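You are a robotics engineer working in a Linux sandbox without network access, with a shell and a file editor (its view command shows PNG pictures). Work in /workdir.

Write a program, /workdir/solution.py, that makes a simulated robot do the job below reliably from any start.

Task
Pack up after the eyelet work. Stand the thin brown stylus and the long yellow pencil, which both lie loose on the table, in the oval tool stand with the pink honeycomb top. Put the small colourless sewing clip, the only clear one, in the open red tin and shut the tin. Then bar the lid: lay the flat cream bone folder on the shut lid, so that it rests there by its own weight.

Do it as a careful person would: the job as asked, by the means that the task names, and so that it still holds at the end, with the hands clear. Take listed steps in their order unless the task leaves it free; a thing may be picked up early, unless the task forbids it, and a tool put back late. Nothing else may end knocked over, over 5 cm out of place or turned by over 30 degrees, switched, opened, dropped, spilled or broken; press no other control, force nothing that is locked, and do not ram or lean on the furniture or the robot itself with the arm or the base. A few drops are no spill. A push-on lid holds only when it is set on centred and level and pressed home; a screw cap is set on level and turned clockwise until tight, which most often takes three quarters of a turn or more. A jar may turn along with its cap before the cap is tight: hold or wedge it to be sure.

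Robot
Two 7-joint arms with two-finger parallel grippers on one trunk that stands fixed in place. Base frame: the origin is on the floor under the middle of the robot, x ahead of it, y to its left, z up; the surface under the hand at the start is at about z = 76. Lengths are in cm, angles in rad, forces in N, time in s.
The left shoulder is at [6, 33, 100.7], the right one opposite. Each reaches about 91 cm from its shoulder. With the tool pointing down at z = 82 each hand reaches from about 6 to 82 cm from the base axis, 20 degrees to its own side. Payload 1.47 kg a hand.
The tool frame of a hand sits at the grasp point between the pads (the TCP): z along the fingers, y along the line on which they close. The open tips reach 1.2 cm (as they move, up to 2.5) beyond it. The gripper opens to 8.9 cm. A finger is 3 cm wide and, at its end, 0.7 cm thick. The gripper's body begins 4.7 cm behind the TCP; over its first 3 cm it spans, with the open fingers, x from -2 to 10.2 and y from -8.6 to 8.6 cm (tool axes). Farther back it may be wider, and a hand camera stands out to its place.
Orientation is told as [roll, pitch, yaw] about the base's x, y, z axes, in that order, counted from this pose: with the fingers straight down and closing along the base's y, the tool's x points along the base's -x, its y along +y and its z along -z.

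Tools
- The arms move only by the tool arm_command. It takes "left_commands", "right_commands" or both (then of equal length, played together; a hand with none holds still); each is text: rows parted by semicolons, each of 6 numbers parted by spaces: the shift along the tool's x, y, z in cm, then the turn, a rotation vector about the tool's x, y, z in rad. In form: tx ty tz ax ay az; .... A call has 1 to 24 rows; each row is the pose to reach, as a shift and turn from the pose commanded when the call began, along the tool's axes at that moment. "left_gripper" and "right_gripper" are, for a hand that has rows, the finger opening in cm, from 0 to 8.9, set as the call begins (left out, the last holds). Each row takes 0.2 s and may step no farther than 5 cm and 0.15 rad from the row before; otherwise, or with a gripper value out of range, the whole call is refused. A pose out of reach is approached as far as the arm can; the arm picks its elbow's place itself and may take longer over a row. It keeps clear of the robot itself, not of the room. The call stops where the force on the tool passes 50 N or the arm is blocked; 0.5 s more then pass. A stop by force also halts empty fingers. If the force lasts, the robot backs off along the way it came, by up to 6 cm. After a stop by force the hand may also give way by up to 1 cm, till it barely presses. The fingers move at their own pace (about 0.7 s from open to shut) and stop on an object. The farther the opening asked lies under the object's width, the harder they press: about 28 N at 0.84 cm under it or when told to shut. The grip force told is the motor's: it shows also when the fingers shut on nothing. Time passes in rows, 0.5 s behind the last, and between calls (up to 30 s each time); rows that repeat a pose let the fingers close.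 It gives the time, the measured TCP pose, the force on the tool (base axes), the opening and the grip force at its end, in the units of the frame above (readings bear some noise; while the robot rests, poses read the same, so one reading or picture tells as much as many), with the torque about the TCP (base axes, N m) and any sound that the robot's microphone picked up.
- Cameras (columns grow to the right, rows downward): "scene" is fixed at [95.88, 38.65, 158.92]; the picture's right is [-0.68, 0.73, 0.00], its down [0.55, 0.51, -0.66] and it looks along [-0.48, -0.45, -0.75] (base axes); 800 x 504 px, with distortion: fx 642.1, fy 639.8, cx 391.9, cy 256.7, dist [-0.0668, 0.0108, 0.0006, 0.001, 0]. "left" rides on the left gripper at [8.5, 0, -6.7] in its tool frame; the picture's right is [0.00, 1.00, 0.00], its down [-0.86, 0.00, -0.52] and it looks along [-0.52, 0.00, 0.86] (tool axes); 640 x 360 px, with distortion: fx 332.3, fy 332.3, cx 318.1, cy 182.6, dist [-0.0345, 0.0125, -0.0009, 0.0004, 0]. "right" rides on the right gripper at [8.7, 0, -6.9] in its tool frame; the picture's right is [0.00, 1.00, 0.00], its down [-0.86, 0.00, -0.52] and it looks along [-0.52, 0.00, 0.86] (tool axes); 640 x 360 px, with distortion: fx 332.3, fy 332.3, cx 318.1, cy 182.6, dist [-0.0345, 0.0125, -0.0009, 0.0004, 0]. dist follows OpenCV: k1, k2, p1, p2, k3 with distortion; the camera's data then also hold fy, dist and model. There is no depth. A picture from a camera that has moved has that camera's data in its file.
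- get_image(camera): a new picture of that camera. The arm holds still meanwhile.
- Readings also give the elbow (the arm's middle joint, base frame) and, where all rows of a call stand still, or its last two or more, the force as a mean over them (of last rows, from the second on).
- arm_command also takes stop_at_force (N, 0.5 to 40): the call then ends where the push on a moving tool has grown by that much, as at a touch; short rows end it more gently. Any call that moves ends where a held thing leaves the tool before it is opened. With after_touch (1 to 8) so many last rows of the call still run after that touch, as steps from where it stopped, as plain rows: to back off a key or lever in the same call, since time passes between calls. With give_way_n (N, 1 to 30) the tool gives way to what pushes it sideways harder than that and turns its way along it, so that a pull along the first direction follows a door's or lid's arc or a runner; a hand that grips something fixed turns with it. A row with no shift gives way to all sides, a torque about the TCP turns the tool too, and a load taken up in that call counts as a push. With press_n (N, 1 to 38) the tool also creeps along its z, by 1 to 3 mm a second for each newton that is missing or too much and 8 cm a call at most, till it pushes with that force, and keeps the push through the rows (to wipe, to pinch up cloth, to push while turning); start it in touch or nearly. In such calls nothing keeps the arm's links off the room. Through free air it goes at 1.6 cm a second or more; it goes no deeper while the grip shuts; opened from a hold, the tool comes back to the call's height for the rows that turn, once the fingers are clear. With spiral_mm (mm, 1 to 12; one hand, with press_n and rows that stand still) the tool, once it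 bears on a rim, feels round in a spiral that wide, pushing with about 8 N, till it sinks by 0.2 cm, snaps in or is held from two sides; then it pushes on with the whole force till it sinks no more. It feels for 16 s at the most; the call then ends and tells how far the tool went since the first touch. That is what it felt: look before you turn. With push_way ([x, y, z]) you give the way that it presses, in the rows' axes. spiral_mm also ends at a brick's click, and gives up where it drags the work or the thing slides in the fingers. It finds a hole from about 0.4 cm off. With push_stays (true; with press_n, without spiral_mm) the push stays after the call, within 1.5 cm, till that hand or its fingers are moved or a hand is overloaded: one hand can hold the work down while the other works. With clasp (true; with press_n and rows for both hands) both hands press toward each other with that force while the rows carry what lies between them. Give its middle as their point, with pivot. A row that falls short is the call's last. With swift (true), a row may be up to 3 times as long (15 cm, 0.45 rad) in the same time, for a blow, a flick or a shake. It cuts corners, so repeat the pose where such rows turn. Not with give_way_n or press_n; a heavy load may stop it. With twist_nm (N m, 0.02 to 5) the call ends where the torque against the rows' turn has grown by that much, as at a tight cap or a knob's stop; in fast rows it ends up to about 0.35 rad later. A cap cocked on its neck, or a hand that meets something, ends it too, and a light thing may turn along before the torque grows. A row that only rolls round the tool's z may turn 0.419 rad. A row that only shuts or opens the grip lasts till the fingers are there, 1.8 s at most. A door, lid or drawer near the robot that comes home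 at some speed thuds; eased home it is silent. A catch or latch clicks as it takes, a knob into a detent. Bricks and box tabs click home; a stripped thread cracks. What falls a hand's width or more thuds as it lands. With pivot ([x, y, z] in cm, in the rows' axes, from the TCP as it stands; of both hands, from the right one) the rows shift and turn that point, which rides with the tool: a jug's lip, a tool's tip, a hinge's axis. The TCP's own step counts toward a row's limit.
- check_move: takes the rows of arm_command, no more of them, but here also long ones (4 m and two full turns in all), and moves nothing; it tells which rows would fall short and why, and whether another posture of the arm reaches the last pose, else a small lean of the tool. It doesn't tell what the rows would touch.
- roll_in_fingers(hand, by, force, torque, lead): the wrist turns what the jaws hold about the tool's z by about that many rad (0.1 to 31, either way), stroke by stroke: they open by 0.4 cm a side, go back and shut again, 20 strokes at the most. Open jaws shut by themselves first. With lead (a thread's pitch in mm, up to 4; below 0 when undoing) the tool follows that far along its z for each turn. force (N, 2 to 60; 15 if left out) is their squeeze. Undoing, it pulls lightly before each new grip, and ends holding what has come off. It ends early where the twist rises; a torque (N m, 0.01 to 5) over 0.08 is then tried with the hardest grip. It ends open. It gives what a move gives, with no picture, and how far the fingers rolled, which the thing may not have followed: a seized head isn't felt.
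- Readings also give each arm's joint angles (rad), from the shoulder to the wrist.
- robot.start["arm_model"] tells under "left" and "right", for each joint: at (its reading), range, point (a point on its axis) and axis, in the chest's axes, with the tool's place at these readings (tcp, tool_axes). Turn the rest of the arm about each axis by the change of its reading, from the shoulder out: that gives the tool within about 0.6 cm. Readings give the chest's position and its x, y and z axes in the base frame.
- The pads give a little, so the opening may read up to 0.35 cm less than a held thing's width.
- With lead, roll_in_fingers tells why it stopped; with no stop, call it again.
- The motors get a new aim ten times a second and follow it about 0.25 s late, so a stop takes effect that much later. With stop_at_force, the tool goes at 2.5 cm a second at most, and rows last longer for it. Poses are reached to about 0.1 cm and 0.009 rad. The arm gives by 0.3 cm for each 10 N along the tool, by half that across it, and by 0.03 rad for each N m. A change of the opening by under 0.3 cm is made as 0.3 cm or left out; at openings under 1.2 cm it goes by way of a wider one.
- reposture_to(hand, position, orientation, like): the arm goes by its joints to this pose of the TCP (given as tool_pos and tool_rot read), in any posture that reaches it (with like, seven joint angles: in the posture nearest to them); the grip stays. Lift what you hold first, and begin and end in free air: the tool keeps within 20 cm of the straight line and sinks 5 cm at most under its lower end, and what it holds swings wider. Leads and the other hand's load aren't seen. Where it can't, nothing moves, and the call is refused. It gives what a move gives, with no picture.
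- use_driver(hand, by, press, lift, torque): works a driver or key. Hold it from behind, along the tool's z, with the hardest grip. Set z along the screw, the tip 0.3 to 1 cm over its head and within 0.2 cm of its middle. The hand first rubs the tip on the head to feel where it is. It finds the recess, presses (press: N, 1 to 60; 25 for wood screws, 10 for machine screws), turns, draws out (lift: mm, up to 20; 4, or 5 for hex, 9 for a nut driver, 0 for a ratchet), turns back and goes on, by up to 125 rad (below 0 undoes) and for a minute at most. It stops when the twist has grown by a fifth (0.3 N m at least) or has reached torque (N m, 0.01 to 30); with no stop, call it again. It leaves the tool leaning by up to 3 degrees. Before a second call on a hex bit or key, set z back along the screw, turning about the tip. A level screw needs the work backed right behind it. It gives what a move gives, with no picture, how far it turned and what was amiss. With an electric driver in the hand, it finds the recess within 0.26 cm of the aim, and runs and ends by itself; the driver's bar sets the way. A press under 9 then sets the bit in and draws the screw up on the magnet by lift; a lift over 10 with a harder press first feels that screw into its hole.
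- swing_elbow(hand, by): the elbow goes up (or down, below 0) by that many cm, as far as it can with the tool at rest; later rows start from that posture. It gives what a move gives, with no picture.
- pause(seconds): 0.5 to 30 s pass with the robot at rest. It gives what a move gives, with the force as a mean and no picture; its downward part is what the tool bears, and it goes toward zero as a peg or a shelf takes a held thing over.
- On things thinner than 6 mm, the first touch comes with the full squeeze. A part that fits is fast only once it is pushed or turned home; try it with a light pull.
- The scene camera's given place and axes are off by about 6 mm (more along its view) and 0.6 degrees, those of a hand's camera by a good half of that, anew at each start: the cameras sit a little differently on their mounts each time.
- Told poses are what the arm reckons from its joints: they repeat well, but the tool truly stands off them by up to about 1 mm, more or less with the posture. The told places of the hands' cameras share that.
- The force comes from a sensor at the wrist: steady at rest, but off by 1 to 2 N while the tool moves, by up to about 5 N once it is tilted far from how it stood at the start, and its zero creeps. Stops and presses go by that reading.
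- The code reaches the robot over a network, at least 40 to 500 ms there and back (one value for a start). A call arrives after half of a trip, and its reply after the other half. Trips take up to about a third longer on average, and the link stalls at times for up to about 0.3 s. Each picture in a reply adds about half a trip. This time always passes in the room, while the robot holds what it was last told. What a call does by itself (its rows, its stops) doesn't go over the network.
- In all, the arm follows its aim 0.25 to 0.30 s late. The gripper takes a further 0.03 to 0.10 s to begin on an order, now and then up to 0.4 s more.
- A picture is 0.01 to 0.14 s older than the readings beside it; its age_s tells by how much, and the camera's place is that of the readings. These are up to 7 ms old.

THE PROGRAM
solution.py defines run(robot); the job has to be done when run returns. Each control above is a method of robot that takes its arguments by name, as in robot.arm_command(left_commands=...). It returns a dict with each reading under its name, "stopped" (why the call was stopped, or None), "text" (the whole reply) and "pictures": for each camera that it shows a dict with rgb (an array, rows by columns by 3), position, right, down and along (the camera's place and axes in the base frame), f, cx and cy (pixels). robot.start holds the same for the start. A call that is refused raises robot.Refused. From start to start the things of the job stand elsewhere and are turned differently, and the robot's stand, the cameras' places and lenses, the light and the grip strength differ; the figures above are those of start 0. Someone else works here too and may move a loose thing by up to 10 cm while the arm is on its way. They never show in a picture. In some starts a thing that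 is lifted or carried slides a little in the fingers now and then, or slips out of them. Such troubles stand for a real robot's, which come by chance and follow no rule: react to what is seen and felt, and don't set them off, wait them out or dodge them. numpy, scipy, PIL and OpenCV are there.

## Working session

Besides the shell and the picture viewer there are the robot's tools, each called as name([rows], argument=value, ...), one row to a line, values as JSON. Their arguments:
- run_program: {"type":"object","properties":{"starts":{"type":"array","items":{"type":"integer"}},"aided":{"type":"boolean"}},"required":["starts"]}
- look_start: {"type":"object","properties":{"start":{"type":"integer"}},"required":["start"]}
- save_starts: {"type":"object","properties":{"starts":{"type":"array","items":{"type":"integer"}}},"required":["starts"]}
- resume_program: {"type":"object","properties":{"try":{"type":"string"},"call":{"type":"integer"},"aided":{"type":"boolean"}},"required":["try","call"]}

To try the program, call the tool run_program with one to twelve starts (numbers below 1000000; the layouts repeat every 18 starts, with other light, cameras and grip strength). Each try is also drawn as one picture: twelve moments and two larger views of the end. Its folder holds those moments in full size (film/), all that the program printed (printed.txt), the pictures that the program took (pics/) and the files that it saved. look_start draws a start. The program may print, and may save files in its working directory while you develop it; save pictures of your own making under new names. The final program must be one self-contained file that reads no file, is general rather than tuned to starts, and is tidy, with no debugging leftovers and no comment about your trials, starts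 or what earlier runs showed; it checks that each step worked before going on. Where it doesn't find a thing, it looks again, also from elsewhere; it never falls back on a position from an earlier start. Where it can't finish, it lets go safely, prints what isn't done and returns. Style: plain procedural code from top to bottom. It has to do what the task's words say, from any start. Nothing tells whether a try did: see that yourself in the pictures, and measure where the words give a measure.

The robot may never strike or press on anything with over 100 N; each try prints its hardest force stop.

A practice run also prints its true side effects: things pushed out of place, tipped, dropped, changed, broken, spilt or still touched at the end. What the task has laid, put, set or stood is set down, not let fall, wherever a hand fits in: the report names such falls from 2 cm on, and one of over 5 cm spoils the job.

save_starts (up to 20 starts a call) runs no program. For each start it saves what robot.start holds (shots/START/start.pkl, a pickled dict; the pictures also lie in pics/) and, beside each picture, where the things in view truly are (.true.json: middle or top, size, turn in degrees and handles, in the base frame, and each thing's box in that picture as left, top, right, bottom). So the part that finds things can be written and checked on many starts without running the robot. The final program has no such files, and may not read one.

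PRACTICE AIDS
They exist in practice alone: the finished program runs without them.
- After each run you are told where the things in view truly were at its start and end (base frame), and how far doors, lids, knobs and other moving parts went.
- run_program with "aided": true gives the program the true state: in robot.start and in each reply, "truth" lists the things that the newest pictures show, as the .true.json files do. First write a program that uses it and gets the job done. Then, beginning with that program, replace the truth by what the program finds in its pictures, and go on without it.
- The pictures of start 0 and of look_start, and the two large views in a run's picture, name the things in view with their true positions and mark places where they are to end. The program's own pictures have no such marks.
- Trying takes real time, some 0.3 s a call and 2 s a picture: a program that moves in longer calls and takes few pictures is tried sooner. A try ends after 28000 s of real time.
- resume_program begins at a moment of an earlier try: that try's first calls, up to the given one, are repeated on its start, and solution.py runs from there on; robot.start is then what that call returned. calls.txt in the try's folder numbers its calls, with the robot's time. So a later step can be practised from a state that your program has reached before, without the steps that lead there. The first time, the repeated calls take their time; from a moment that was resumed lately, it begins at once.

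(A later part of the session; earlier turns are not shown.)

View /workdir/dev/m0.png

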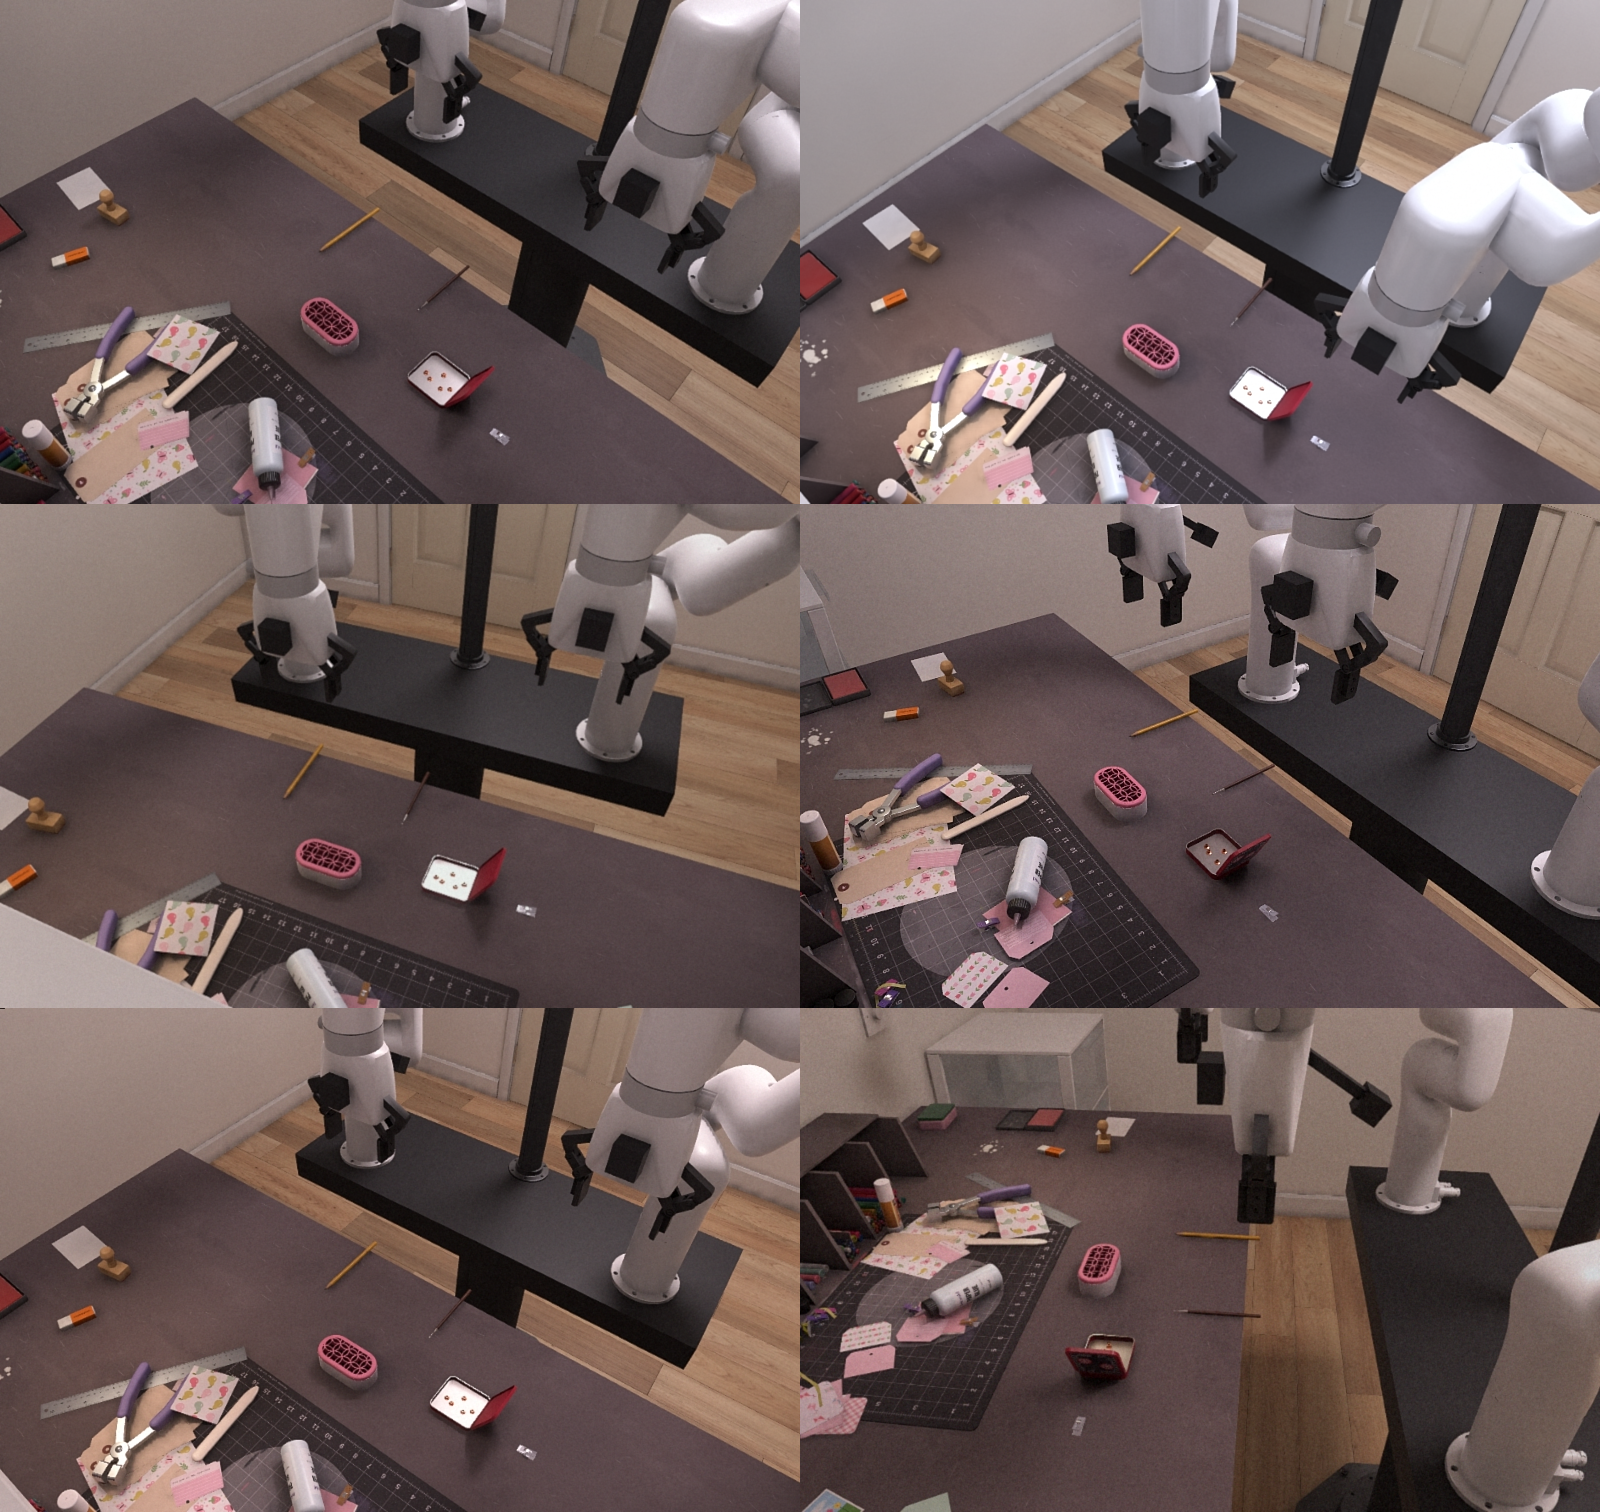

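View /workdir/dev/m1.png

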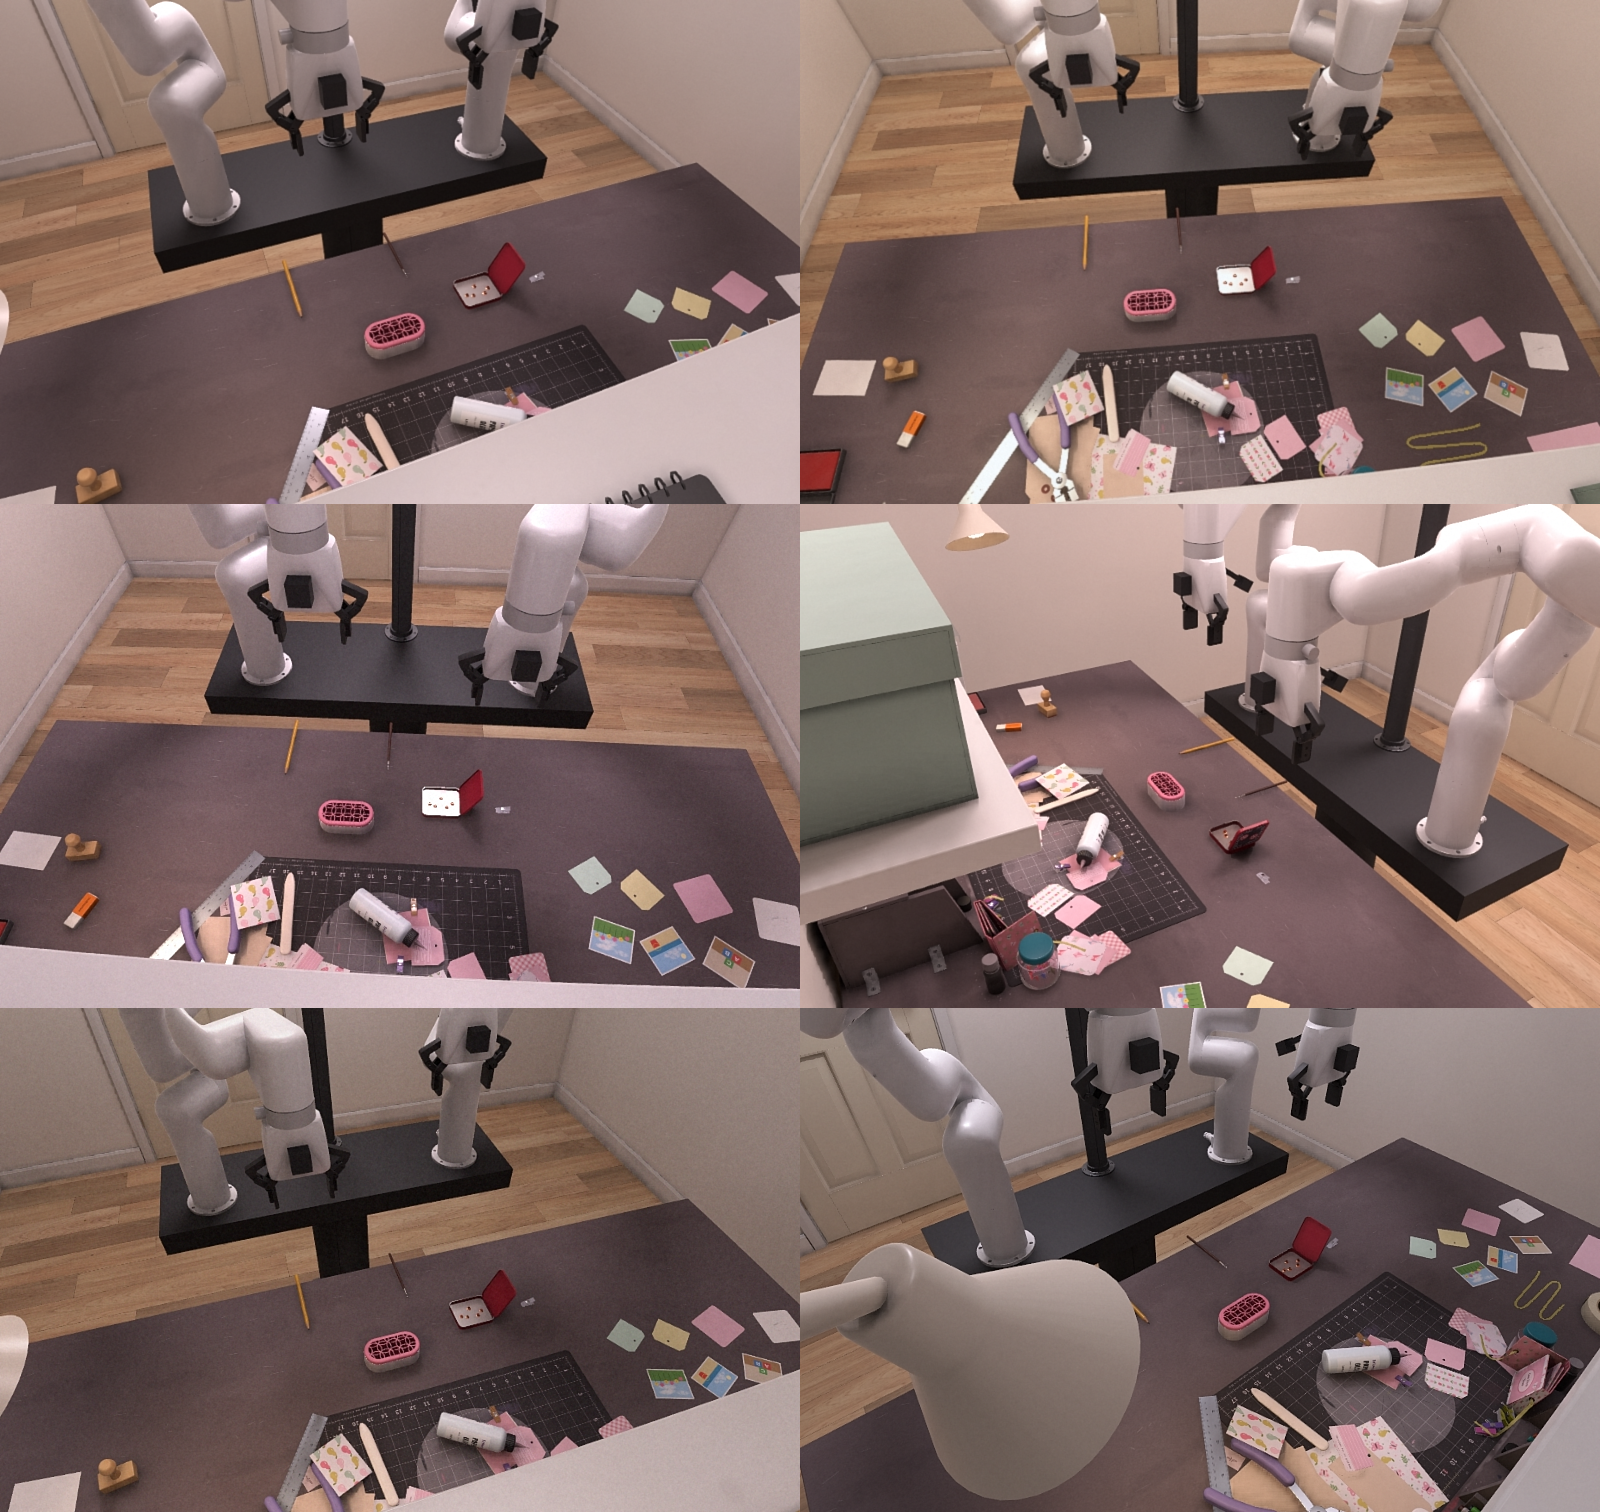

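View /workdir/dev/m2.png

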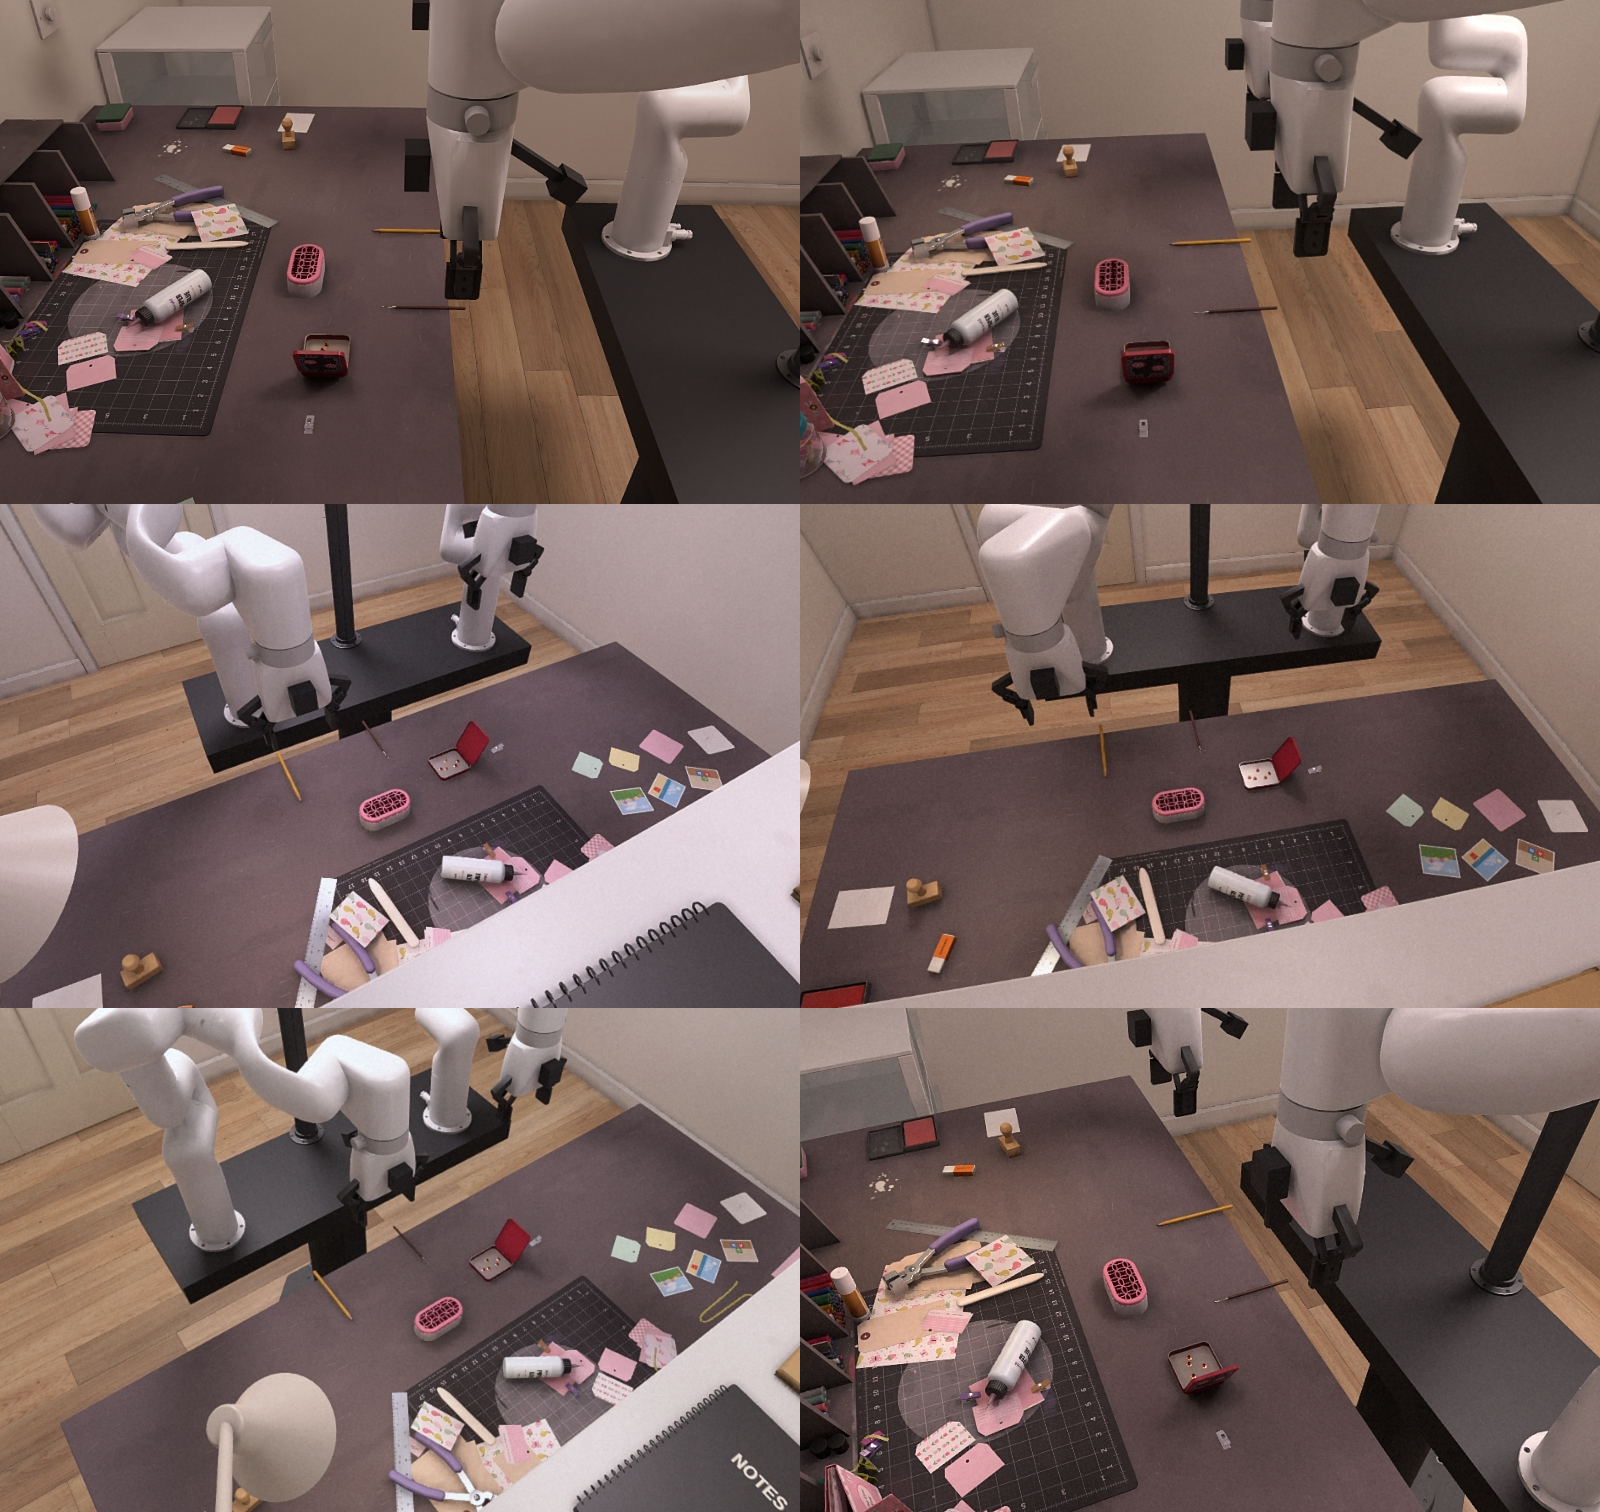

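```bash
cd /workdir; python3 -c "
from PIL import Image
im=Image.new('RGB',(1920,1440))
for i,s in enumerate([0,1,3,5,10,15]):
    im.paste(Image.open(f'shots/{s}/pics/000_right.png'),((i%3)*640,(i//3)*720))
    im.paste(Image.open(f'shots/{s}/pics/000_left.png'),((i%3)*640,(i//3)*720+360))
im.save(f'dev/h0.png')
"
```

```text
(no output)
```

View /workdir/dev/h0.png

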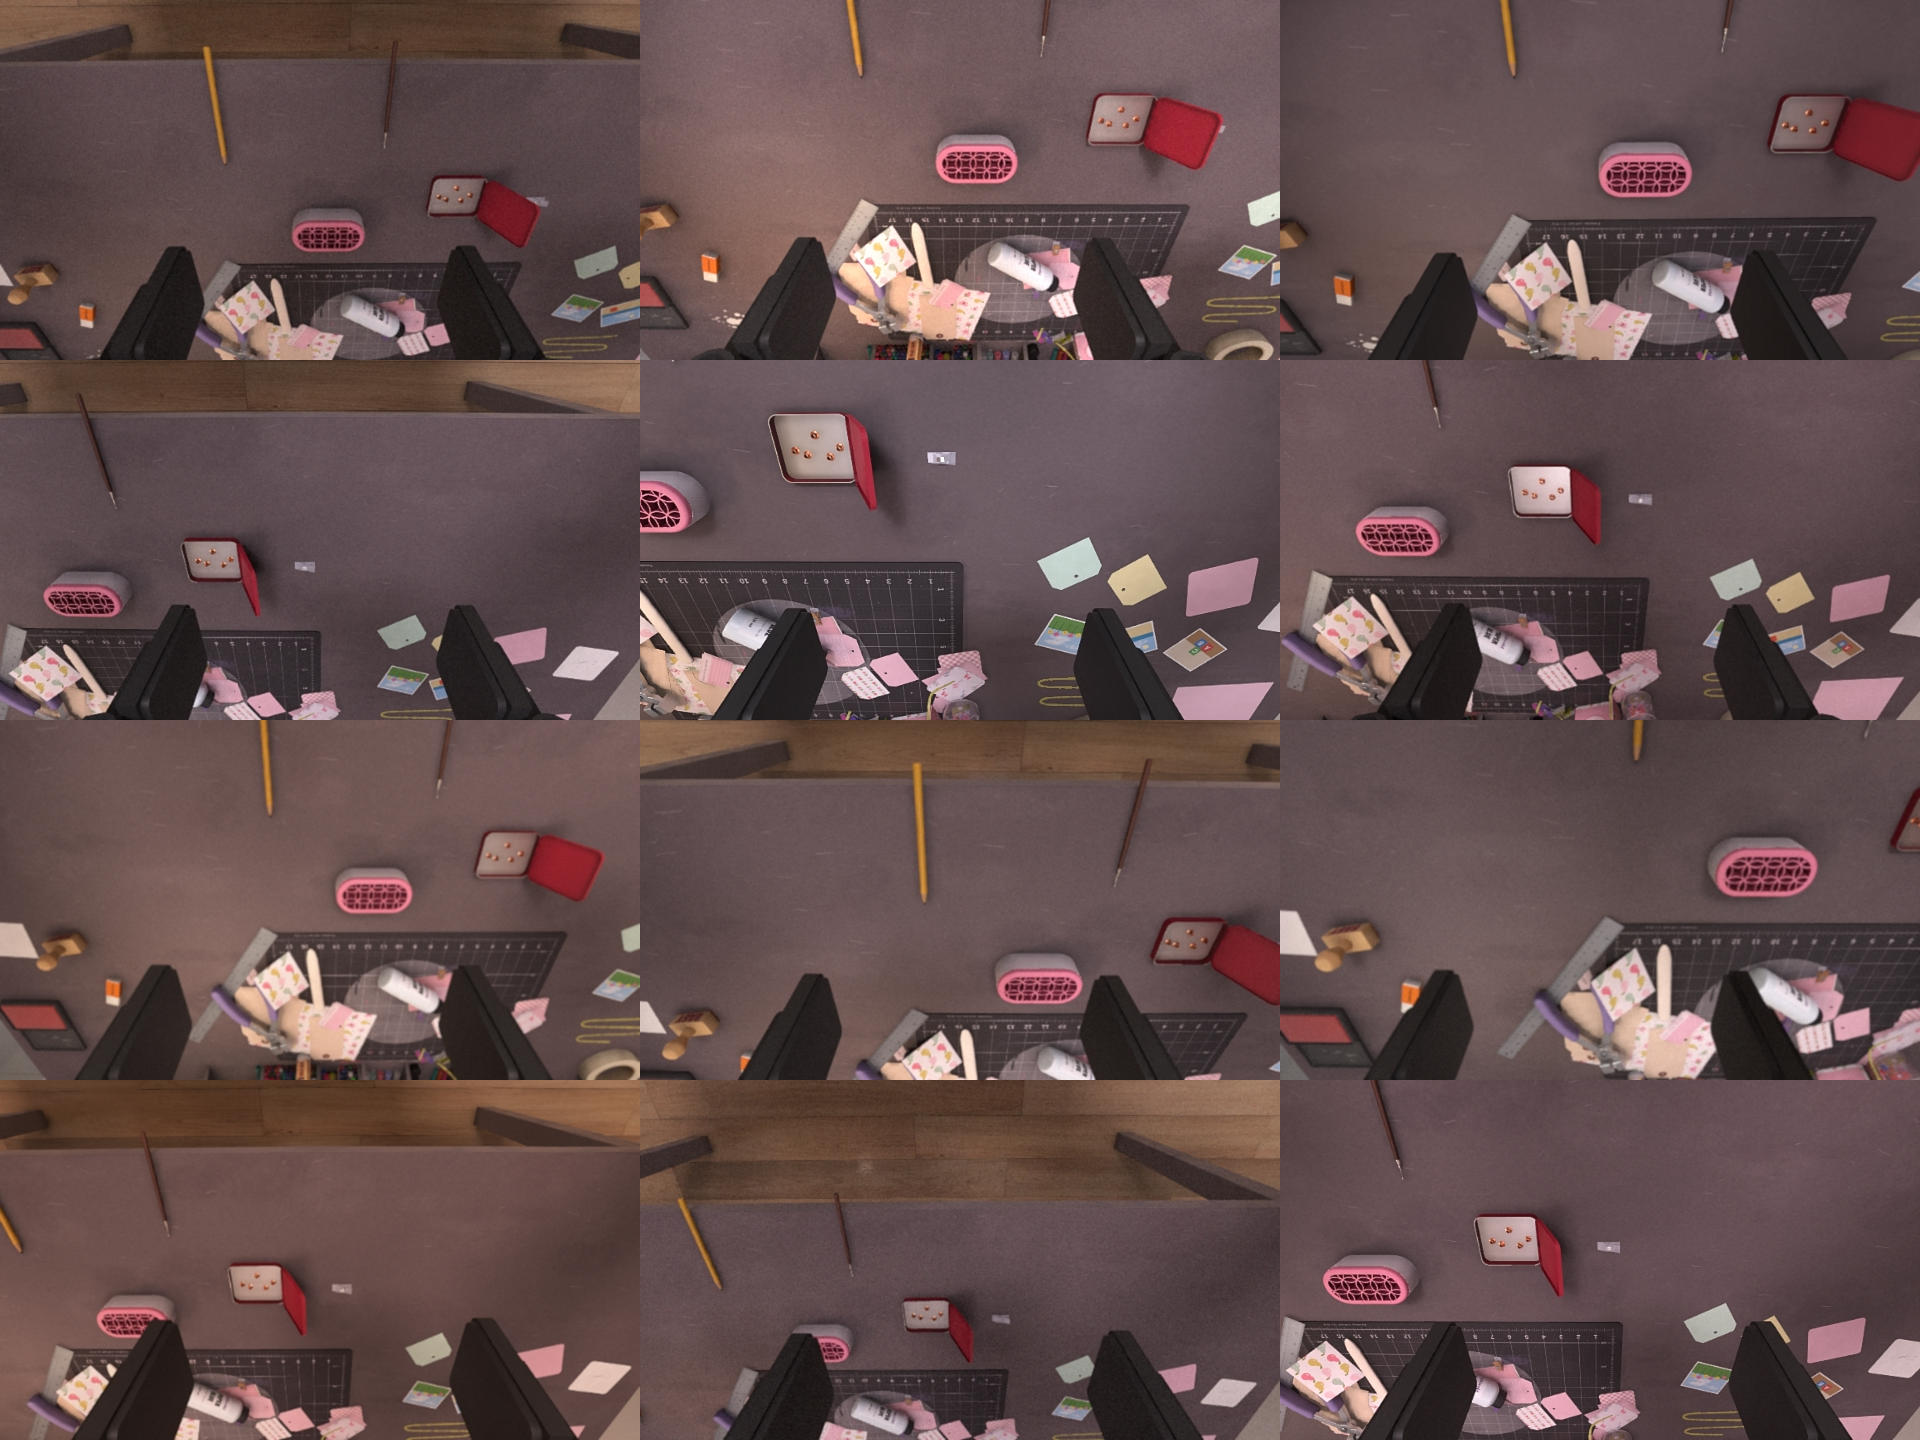

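```bash
cd /workdir; cat > dev/base.py <<'E'
import numpy as np, cv2, pickle, time
from scipy.spatial.transform import Rotation as Rot
np.set_printoptions(precision=3, suppress=True, linewidth=160)
R0 = np.diag([-1.0, 1.0, -1.0])
S = {}
def rpy(r, p, y): return Rot.from_euler('xyz', [r, p, y]).as_matrix() @ R0
def pose(h):
    r = S['last']
    return np.array(r[h + '_tool_pos'], float), rpy(*r[h + '_tool_rot'])
def keep(r):
    S['last'] = {**S['last'], **r}
    return r
def go(h, p, R=None, grip=None, step=4.0, turn=0.13, **kw):
    p0, Ra = pose(h)
    R = Ra if R is None else R
    d = Ra.T @ (np.array(p, float) - p0); w = Rot.from_matrix(Ra.T @ R).as_rotvec()
    n = int(max(1, np.ceil(np.linalg.norm(d) / step), np.ceil(np.linalg.norm(w) / turn)))
    if n > 24:
        f = 22 / n
        r = go(h, p0 + f * (np.array(p) - p0), Ra @ Rot.from_rotvec(w * f).as_matrix(), grip, step, turn, **kw)
        if r['stopped']: return r
        return go(h, p, R, grip, step, turn, **kw)
    rows = '; '.join(' '.join('%.4f' % v for v in np.r_[d, w] * (i + 1) / n) for i in range(n))
    a = {h + '_commands': rows}
    if grip is not None: a[h + '_gripper'] = grip
    r = keep(S['robot'].arm_command(**a, **kw))
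    q, Rq = pose(h)
    print('go', h, np.array(p), '->', q, 'rot err %.3f' % np.linalg.norm(Rot.from_matrix(Rq.T @ R).as_rotvec()), r['stopped'], 'F', r[h + '_wrist_force'], 'w', r[h + '_width'], r[h+'_finger_force'], 'J', r[h + '_joint angles'], list(r.get('pictures', {})), 't', r['t'])
    return r
def grip(h, w):
    r = keep(S['robot'].arm_command(**{h + '_commands': '0 0 0 0 0 0', h + '_gripper': w}))
    print('grip', h, w, r[h + '_width'], r[h + '_finger_force'], r['stopped'])
    return r
def snap(c, name):
    r = S['robot'].get_image(camera=c)
    p = dict(r['pictures'][c]); p['last'] = {k: v for k, v in S['last'].items() if k != 'pictures'}; p['truth'] = r.get('truth')
    pickle.dump(p, open(name + '.pkl', 'wb'))
    cv2.imwrite(name + '.png', p['rgb'][:, :, ::-1])
    return r
def truth(name):
    T = S['robot'].start['truth']
    if isinstance(T, dict): T = T['things']
    return [t for t in T if t['name'] == name][0]
def begin(robot):
    S['robot'] = robot; S['last'] = dict(robot.start)
def cam_at(h, c, R):
    return np.array(c) - R @ np.array([8.6, 0, -6.8])
E
cat > dev/e1.py <<'E'
def run(robot):
    begin(robot)
    print(type(robot.start['truth']), [m for m in dir(robot) if not m.startswith('_')])
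    st = np.array(truth('tool stand')['centre']); cl = np.array(truth('sewing clip')['centre']); tin = np.array(truth('eyelet tin')['centre'])
    R = rpy(0, 0.54, 0)
    r = go('right', cam_at('right', [st[0], st[1], 106], R), R)
    print(r['text']); print(r.keys())
    r = snap('right', 'stand_hi'); print(r['text']); print(r.keys())
    go('right', cam_at('right', [st[0], st[1], 95.5], R), R)
    snap('right', 'stand_lo'); snap('scene', 'sc1')
    go('right', [st[0]-1, st[1], 86], rpy(0,0,0))
    snap('right', 'stand_obl')
    go('right', [45, -12, 84], rpy(0,0,0), grip=0)
    grip('right', 0)
    snap('right', 'closed')
    r = go('right', [45, -12, 80], rpy(0,0,0))
    r = go('right', [45, -12, 76], rpy(0,0,0), stop_at_force=3, step=0.5); print(r['text'])
    for w in (1.5, 3, 5, 8.9):
        go('right', [45, -12, 80], rpy(0,0,0), grip=w); grip('right', w)
        snap('right', 'w%d' % (w*10))
        r = go('right', [45, -12, 76], rpy(0,0,0), stop_at_force=3, step=0.3)
    go('right', [45, -25, 95], rpy(0,0,0))
    go('left', cam_at('left', [cl[0], cl[1], 92], R), R)
    snap('left', 'clip_top')
    go('left', cam_at('left', [tin[0], tin[1], 100], R), R)
    snap('left', 'tin_top')
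    go('left', [tin[0], tin[1], 90], rpy(0,0,0))
    snap('left', 'tin_obl')
    go('left', [cl[0], cl[1]+3, 88], rpy(0,0,0))
    go('left', [cl[0], cl[1]+3, 80], rpy(0,0,0))
    snap('left', 'clip_obl')
    go('left', [45, 30, 95], rpy(0,0,0))
    bf = np.array(truth('bone folder')['centre'])
    go('right', [bf[0]-8, bf[1], 92], rpy(0,0,0))
    snap('right', 'bf'); snap('scene', 'sc2')
E
cat dev/base.py dev/e1.py > solution.py
```

```text
(no output)
```

run_program(starts=[0], aided=true)

```text
start 0: the program ran to its end; ended at 52 s after 42 calls; force stops 0; side effects: none; picture: runs/002_start0/film.png
truly, at the start (base frame, cm): pencil middle [42.5, -21.8, 76.4], turned -90.0 degrees; tool stand middle [60.0, -8.0, 77.7], turned -90.0 degrees; embossing stylus middle [41.0, -0.9, 76.3], turned -90.0 degrees; sewing clip middle [56.0, 22.0, 76.3], turned -90.0 degrees; eyelet tin middle [55.0, 10.0, 76.5], turned -90.0 degrees; tin lid middle [55.0, 15.4, 80.4], turned to 115.0 degrees (shut 0.0, open 115.0); bone folder middle [78.6, -16.1, 76.5], turned -174.0 degrees; clip jaw middle [56.0, 21.8, 76.6], turned to -0.0 degrees (shut 0.0, open 32.0); eyelet middle [55.0, 12.2, 76.3], turned -53.0 degrees; eyelet middle [53.8, 10.0, 76.3], turned -53.0 degrees; eyelet middle [55.9, 11.1, 76.3], turned -53.0 degrees; eyelet middle [55.7, 8.9, 76.3], turned -53.0 degrees; eyelet middle [55.3, 7.8, 76.3], turned -53.0 degrees; plain gift tag middle [68.3, 36.5, 76.0], turned 121.0 degrees; tag end middle [70.6, 37.9, 76.0], turned to 0.0 degrees (shut 0.0, open 80.0)
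truly, at the end (base frame, cm): pencil middle [42.5, -21.8, 76.4], turned -90.0 degrees; tool stand middle [60.0, -8.0, 77.7], turned -90.0 degrees; embossing stylus middle [41.0, -0.9, 76.3], turned -90.0 degrees; sewing clip middle [56.0, 22.0, 76.3], turned -90.0 degrees; eyelet tin middle [54.5, 9.1, 76.5], turned -90.0 degrees; tin lid middle [54.5, 14.2, 80.6], turned to 108.6 degrees (shut 0.0, open 115.0); bone folder middle [78.6, -16.1, 76.5], turned -174.0 degrees; pear card middle [77.5, -21.8, 77.6], turned 23.0 degrees; offcut card middle [77.9, -27.1, 76.0], turned 19.0 degrees; punch pliers middle [86.3, -24.7, 77.5], turned 22.0 degrees; glue bottle middle [80.1, 1.4, 78.2], turned 146.0 degrees; clip jaw middle [56.0, 21.8, 76.6], turned to -0.0 degrees (shut 0.0, open 32.0); offcut card middle [87.7, -12.2, 76.4], turned 154.0 degrees; offcut card middle [87.9, -12.5, 76.4], turned 153.0 degrees; luggage tag middle [87.5, -22.7, 76.3], turned 178.0 degrees; offcut card middle [89.6, -15.6, 76.5], turned -172.0 degrees
truly, parts that move: tin lid turns from 0 (shut) to 115 (open) degrees: 115 at the start, 108.6 to 115 on the way, 108.6 at the end; clip jaw turns from 0 (shut) to 32 (open) degrees: -0 at the start, -0 to 2 on the way, -0 at the end; tag end turns from 0 (shut) to 80 (open) degrees: 0 at the start, 0 to 0 on the way, -0 at the end; booklet cover turns from 0 (shut) to 178 (open) degrees: -0 at the start, -0 to -0 on the way, -0 at the end; clip jaw turns from 0 (shut) to 32 (open) degrees: -0 at the start, -0 to -0 on the way, -0 at the end; clip jaw turns from 0 (shut) to 32 (open) degrees: 2 at the start, 2 to 2 on the way, 2 at the end
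uch as was asked; the commanded pose now lies on the row's line, as far along as the tool got F [0.1, 0.0, -0.1] w 3.0 0.1 J [0.885, 0.255, -0.382, 2.335, 0.169, 0.581, -2.768] [] t 22.3
go right [ 45 -12  80] -> [ 45.01 -12.06  79.98] rot err 0.003 None F [0.0, 0.1, 0.0] w 5.0 0.0 J [0.888, 0.211, -0.391, 2.342, 0.141, 0.607, -2.751] [] t 23.3
grip right 5 5.0 0.1 None
go right [ 45 -12  76] -> [ 45.06 -12.08  78.29] rot err 0.002 stopped in row 8 (right hand): the force on the tool changed by as much as was asked; the commanded pose now lies on the row's line, as far along as the tool got F [-0.1, -0.4, 0.4] w 5.0 0.5 J [0.869, 0.257, -0.368, 2.344, 0.173, 0.564, -2.773] [] t 27.0
go right [ 45 -12  80] -> [ 44.98 -11.94  79.99] rot err 0.002 None F [-0.1, -0.1, -0.4] w 8.88 0.0 J [0.88, 0.209, -0.379, 2.34, 0.136, 0.609, -2.744] [] t 28.5
grip right 8.9 8.88 0.0 None
go right [ 45 -12  76] -> [ 44.97 -11.95  77.25] rot err 0.005 stopped in row 12 (right hand): the force on the tool changed by as much as was asked; the commanded pose now lies on the row's line, as far along as the tool got F [-0.2, -0.5, 0.9] w 8.88 0.2 J [0.852, 0.283, -0.344, 2.347, 0.182, 0.532, -2.779] [] t 33.0
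go right [ 45 -25  95] -> [ 44.99 -25.1   94.95] rot err 0.005 None F [-0.2, 0.0, -0.3] w 8.88 0.1 J [0.707, -0.251, -0.476, 2.328, -0.134, 1.037, -2.833] [] t 35.0
go left [59.88  22.    81.746] -> [59.93 22.01 81.79] rot err 0.004 None F [0.7, -0.5, -0.8] w 8.88 0.0 J [0.257, 0.93, -0.166, 1.077, 0.195, 1.679, -3.053] [] t 37.7
go left [58.88  10.    89.746] -> [58.83  9.92 89.72] rot err 0.004 None F [0.6, -0.5, -1.2] w 8.88 0.1 J [0.356, 1.049, -0.072, 0.639, 0.234, 1.972, -2.801] [] t 39.7
go left [55. 10. 90.] -> [55.01 10.21 89.96] rot err 0.004 None F [0.3, 0.2, -0.5] w 8.88 0.0 J [0.604, 0.304, -0.188, 1.857, 0.072, 0.988, -2.759] [] t 41.9
go left [56. 25. 88.] -> [56.08 24.81 88.1 ] rot err 0.004 None F [0.1, -0.1, -0.3] w 8.88 0.1 J [0.405, 0.227, -0.257, 2.028, 0.072, 0.892, -3.032] [] t 44.8
go left [56. 25. 80.] -> [55.94 24.99 79.94] rot err 0.003 None F [0.1, -0.1, 0.0] w 8.88 0.0 J [0.37, 0.372, -0.216, 2.091, 0.122, 0.691, -3.07] [] t 46.3
go left [45 30 95] -> [45.03 30.   95.04] rot err 0.004 None F [0.3, 0.0, 0.0] w 8.88 0.1 J [0.344, -0.253, -0.251, 2.347, -0.073, 1.037, -3.005] [] t 48.6
go right [ 70.6 -16.1  92. ] -> [ 70.54 -16.07  91.9 ] rot err 0.004 None F [0.1, 0.4, 0.3] w 8.88 0.0 J [0.487, 0.805, -0.412, 1.059, 0.302, 1.335, -3.023] [] t 50.8
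```

```bash
cd /workdir; ls runs/002_start0 runs/002_start0/pics; cut -c1-260 runs/002_start0/printed.txt | head -75; cat runs/002_start0/calls.txt | cut -c1-150| head -8
```

```text
runs/002_start0:
bf.pkl
bf.png
calls.txt
clip_obl.pkl
clip_obl.png
clip_top.pkl
clip_top.png
closed.pkl
closed.png
film
film.png
pics
printed.txt
sc1.pkl
sc1.png
sc2.pkl
sc2.png
solution.py
stand_hi.pkl
stand_hi.png
stand_lo.pkl
stand_lo.png
stand_obl.pkl
stand_obl.png
tin_obl.pkl
tin_obl.png
tin_top.pkl
tin_top.png
w15.pkl
w15.png
w30.pkl
w30.png
w50.pkl
w50.png
w89.pkl
w89.png

runs/002_start0/pics:
000_left.json
000_left.png
000_right.json
000_right.png
000_scene.json
000_scene.png
002_right.json
002_right.png
004_right.json
004_right.png
005_scene.json
005_scene.png
007_right.json
007_right.png
011_right.json
011_right.png
017_right.json
017_right.png
021_right.json
021_right.png
026_right.json
026_right.png
031_right.json
031_right.png
036_left.json
036_left.png
038_left.json
038_left.png
041_left.json
041_left.png
044_left.json
044_left.png
048_right.json
048_right.png
049_scene.json
049_scene.png
<class 'list'> ['Refused', 'start']
go right [63.88  -8.    95.746] -> [58.7  -8.26 98.14] rot err 0.107 None F [-0.4, 0.0, 0.9] w 8.88 0.2 J [0.408, 1.038, -0.211, 0.4, 0.342, 2.119, -2.765] [] t 2.3
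t: 2.3
left_tool_pos: [39.54, 23.99, 105.19]
left_tool_rot: [0.0, 0.002, -0.002]
left_wrist_force: [0.1, 0.0, 0.0]
left_torque: [0.0, 0.01, 0.0]
left_width: 8.88
left_finger_force: 0.1
left_joint angles: [0.84, -0.508, -0.452, 2.22, -0.218, 1.391, -2.665]
left_elbow: [0.91, 42.11, 128.59]
right_tool_pos: [58.7, -8.26, 98.14]
right_tool_rot: [0.001, 0.433, 0.003]
right_wrist_force: [-0.4, 0.0, 0.9]
right_torque: [-0.01, -0.09, -0.02]
right_width: 8.88
right_finger_force: 0.2
right_joint angles: [0.408, 1.038, -0.211, 0.4, 0.342, 2.119, -2.765]
right_elbow: [32.0, -22.99, 111.19]
right hand out of reach, approached as far as the arm can: row 7 (row 7: the arm is stretched; short by 2.1 cm and 0.035 rad)
right joints allow a turn about the tool's z of: [5.934, -0.349]
chest position: [0.01, 0.01, 100.72]
chest axes: [[1.0, 0.0, 0.0001], [0.0, 1.0, 0.0], [-0.0001, 0.0, 1.0]]
dict_keys(['stopped', 'text', 't', 'left_tool_pos', 'left_tool_rot', 'left_wrist_force', 'left_torque', 'left_width', 'left_finger_force', 'left_joint angles', 'left_elbow', 'right_tool_pos', 'right_tool_rot', 'right_wrist_force', 'right_torque', 'right_width'
taken
dict_keys(['stopped', 'text', 'taken', 'truth', 'pictures'])
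go right [63.88  -8.    85.246] -> [58.96 -8.35 96.95] rot err 0.100 None F [-0.1, 0.3, 0.5] w 8.88 0.1 J [0.394, 1.094, -0.194, 0.328, 0.335, 2.136, -2.754] [] t 3.8
go right [59. -8. 86.] -> [58.93 -7.98 86.09] rot err 0.009 None F [-0.2, 0.1, -0.1] w 8.88 0.0 J [0.764, 0.524, -0.391, 1.684, 0.241, 0.979, -2.85] [] t 6.5
go right [ 45 -12  84] -> [ 45.03 -11.96  83.91] rot err 0.006 None F [-0.1, 0.0, -0.2] w 0.0 22.7 J [0.89, 0.113, -0.396, 2.32, 0.061, 0.716, -2.69] [] t 8.5
grip right 0 0.0 22.5 None
go right [ 45 -12  80] -> [ 45.04 -12.04  80.06] rot err 0.004 None F [0.0, 0.1, -0.3] w 0.0 22.7 J [0.866, 0.209, -0.368, 2.339, 0.124, 0.613, -2.737] [] t 10.9
go right [ 45 -12  76] -> [ 44.97 -12.06  78.44] rot err 0.005 stopped in row 6 (right hand): the force on the tool changed by as much as was asked; the commanded pose now lies on the row's line, as far along as the tool got F [-0.4, -0.3, 1.2] w 0.0 22.7 J [0
t: 12.7
left_tool_pos: [39.53, 23.99, 105.2]
left_tool_rot: [0.0, 0.002, -0.002]
left_wrist_force: [0.1, -0.2, -0.2]
left_torque: [0.03, 0.01, 0.0]
left_width: 8.88
left_finger_force: 0.1
left_joint angles: [0.84, -0.51, -0.452, 2.22, -0.218, 1.391, -2.665]
left_elbow: [0.91, 42.11, 128.59]
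right_tool_pos: [44.97, -12.06, 78.44]
right_tool_rot: [-0.004, -0.002, -0.002]
right_wrist_force: [-0.4, -0.3, 1.2]
right_torque: [0.01, -0.01, 0.01]
right_width: 0.0
right_finger_force: 22.7
right_joint angles: [0.906, 0.255, -0.403, 2.344, 0.178, 0.571, -2.775]
right_elbow: [15.1, -24.81, 127.81]
right joints allow a turn about the tool's z of: [6.283, -0.349]
chest position: [0.01, 0.01, 100.72]
chest axes: [[1.0, 0.0, 0.0], [0.0, 1.0, 0.0], [0.0, 0.0, 1.0]]
stopped in row 6 (right hand): the force on the tool changed by as much as was asked; the commanded pose now lies on the row's line, as far along as the tool got
go right [ 45 -12  80] -> [ 45.05 -11.94  79.97] rot err 0.012 None F [-0.1, 0.0, -0.1] w 1.48 0.1 J [0.904, 0.213, -0.407, 2.342, 0.161, 0.604, -2.773] [] t 14.2
grip right 1.5 1.48 0.0 None
go right [ 45 -12  76] -> [ 44.99 -11.98  78.55] rot err 0.012 stopped in row 7 (right hand): the force on the tool changed by as much as was asked; the commanded pose now lies on the row's line, as far along as the tool got F [0.0, -0.1, -0.1] w 1.48 0.0 J [0
go right [ 45 -12  80] -> [ 45.04 -12.04  80.01] rot err 0.007 None F [0.1, 0.0, -0.5] w 3.0 0.1 J [0.899, 0.216, -0.401, 2.332, 0.143, 0.621, -2.749] [] t 18.8
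grip right 3 3.0 0.1 None
go right [ 45 -12  76] -> [ 45.02 -11.95  78.51] rot err 0.007 stopped in row 7 (right hand): the force on the tool changed by as much as was asked; the commanded pose now lies on the row's line, as far along as the tool got F [0.1, 0.0, -0.1] w 3.0 0.1 J [0.8
go right [ 45 -12  80] -> [ 45.01 -12.06  79.98] rot err 0.003 None F [0.0, 0.1, 0.0] w 5.0 0.0 J [0.888, 0.211, -0.391, 2.342, 0.141, 0.607, -2.751] [] t 23.3
grip right 5 5.0 0.1 None
go right [ 45 -12  76] -> [ 45.06 -12.08  78.29] rot err 0.002 stopped in row 8 (right hand): the force on the tool changed by as much as was asked; the commanded pose now lies on the row's line, as far along as the tool got F [-0.1, -0.4, 0.4] w 5.0 0.5 J [0.
go right [ 45 -12  80] -> [ 44.98 -11.94  79.99] rot err 0.002 None F [-0.1, -0.1, -0.4] w 8.88 0.0 J [0.88, 0.209, -0.379, 2.34, 0.136, 0.609, -2.744] [] t 28.5
grip right 8.9 8.88 0.0 None
go right [ 45 -12  76] -> [ 44.97 -11.95  77.25] rot err 0.005 stopped in row 12 (right hand): the force on the tool changed by as much as was asked; the commanded pose now lies on the row's line, as far along as the tool got F [-0.2, -0.5, 0.9] w 8.88 0.2 J [
go right [ 45 -25  95] -> [ 44.99 -25.1   94.95] rot err 0.005 None F [-0.2, 0.0, -0.3] w 8.88 0.1 J [0.707, -0.251, -0.476, 2.328, -0.134, 1.037, -2.833] [] t 35.0
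go left [59.88  22.    81.746] -> [59.93 22.01 81.79] rot err 0.004 None F [0.7, -0.5, -0.8] w 8.88 0.0 J [0.257, 0.93, -0.166, 1.077, 0.195, 1.679, -3.053] [] t 37.7
go left [58.88  10.    89.746] -> [58.83  9.92 89.72] rot err 0.004 None F [0.6, -0.5, -1.2] w 8.88 0.1 J [0.356, 1.049, -0.072, 0.639, 0.234, 1.972, -2.801] [] t 39.7
go left [55. 10. 90.] -> [55.01 10.21 89.96] rot err 0.004 None F [0.3, 0.2, -0.5] w 8.88 0.0 J [0.604, 0.304, -0.188, 1.857, 0.072, 0.988, -2.759] [] t 41.9
go left [56. 25. 88.] -> [56.08 24.81 88.1 ] rot err 0.004 None F [0.1, -0.1, -0.3] w 8.88 0.1 J [0.405, 0.227, -0.257, 2.028, 0.072, 0.892, -3.032] [] t 44.8
go left [56. 25. 80.] -> [55.94 24.99 79.94] rot err 0.003 None F [0.1, -0.1, 0.0] w 8.88 0.0 J [0.37, 0.372, -0.216, 2.091, 0.122, 0.691, -3.07] [] t 46.3
go left [45 30 95] -> [45.03 30.   95.04] rot err 0.004 None F [0.3, 0.0, 0.0] w 8.88 0.1 J [0.344, -0.253, -0.251, 2.347, -0.073, 1.037, -3.005] [] t 48.6
go right [ 70.6 -16.1  92. ] -> [ 70.54 -16.07  91.9 ] rot err 0.004 None F [0.1, 0.4, 0.3] w 8.88 0.0 J [0.487, 0.805, -0.412, 1.059, 0.302, 1.335, -3.023] [] t 50.8
1 2.3 s arm_command
2 2.6 s get_image
3 3.8 s arm_command
4 4.1 s get_image
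5 4.4 s get_image
6 6.5 s arm_command
7 6.8 s get_image
8 8.5 s arm_command
```

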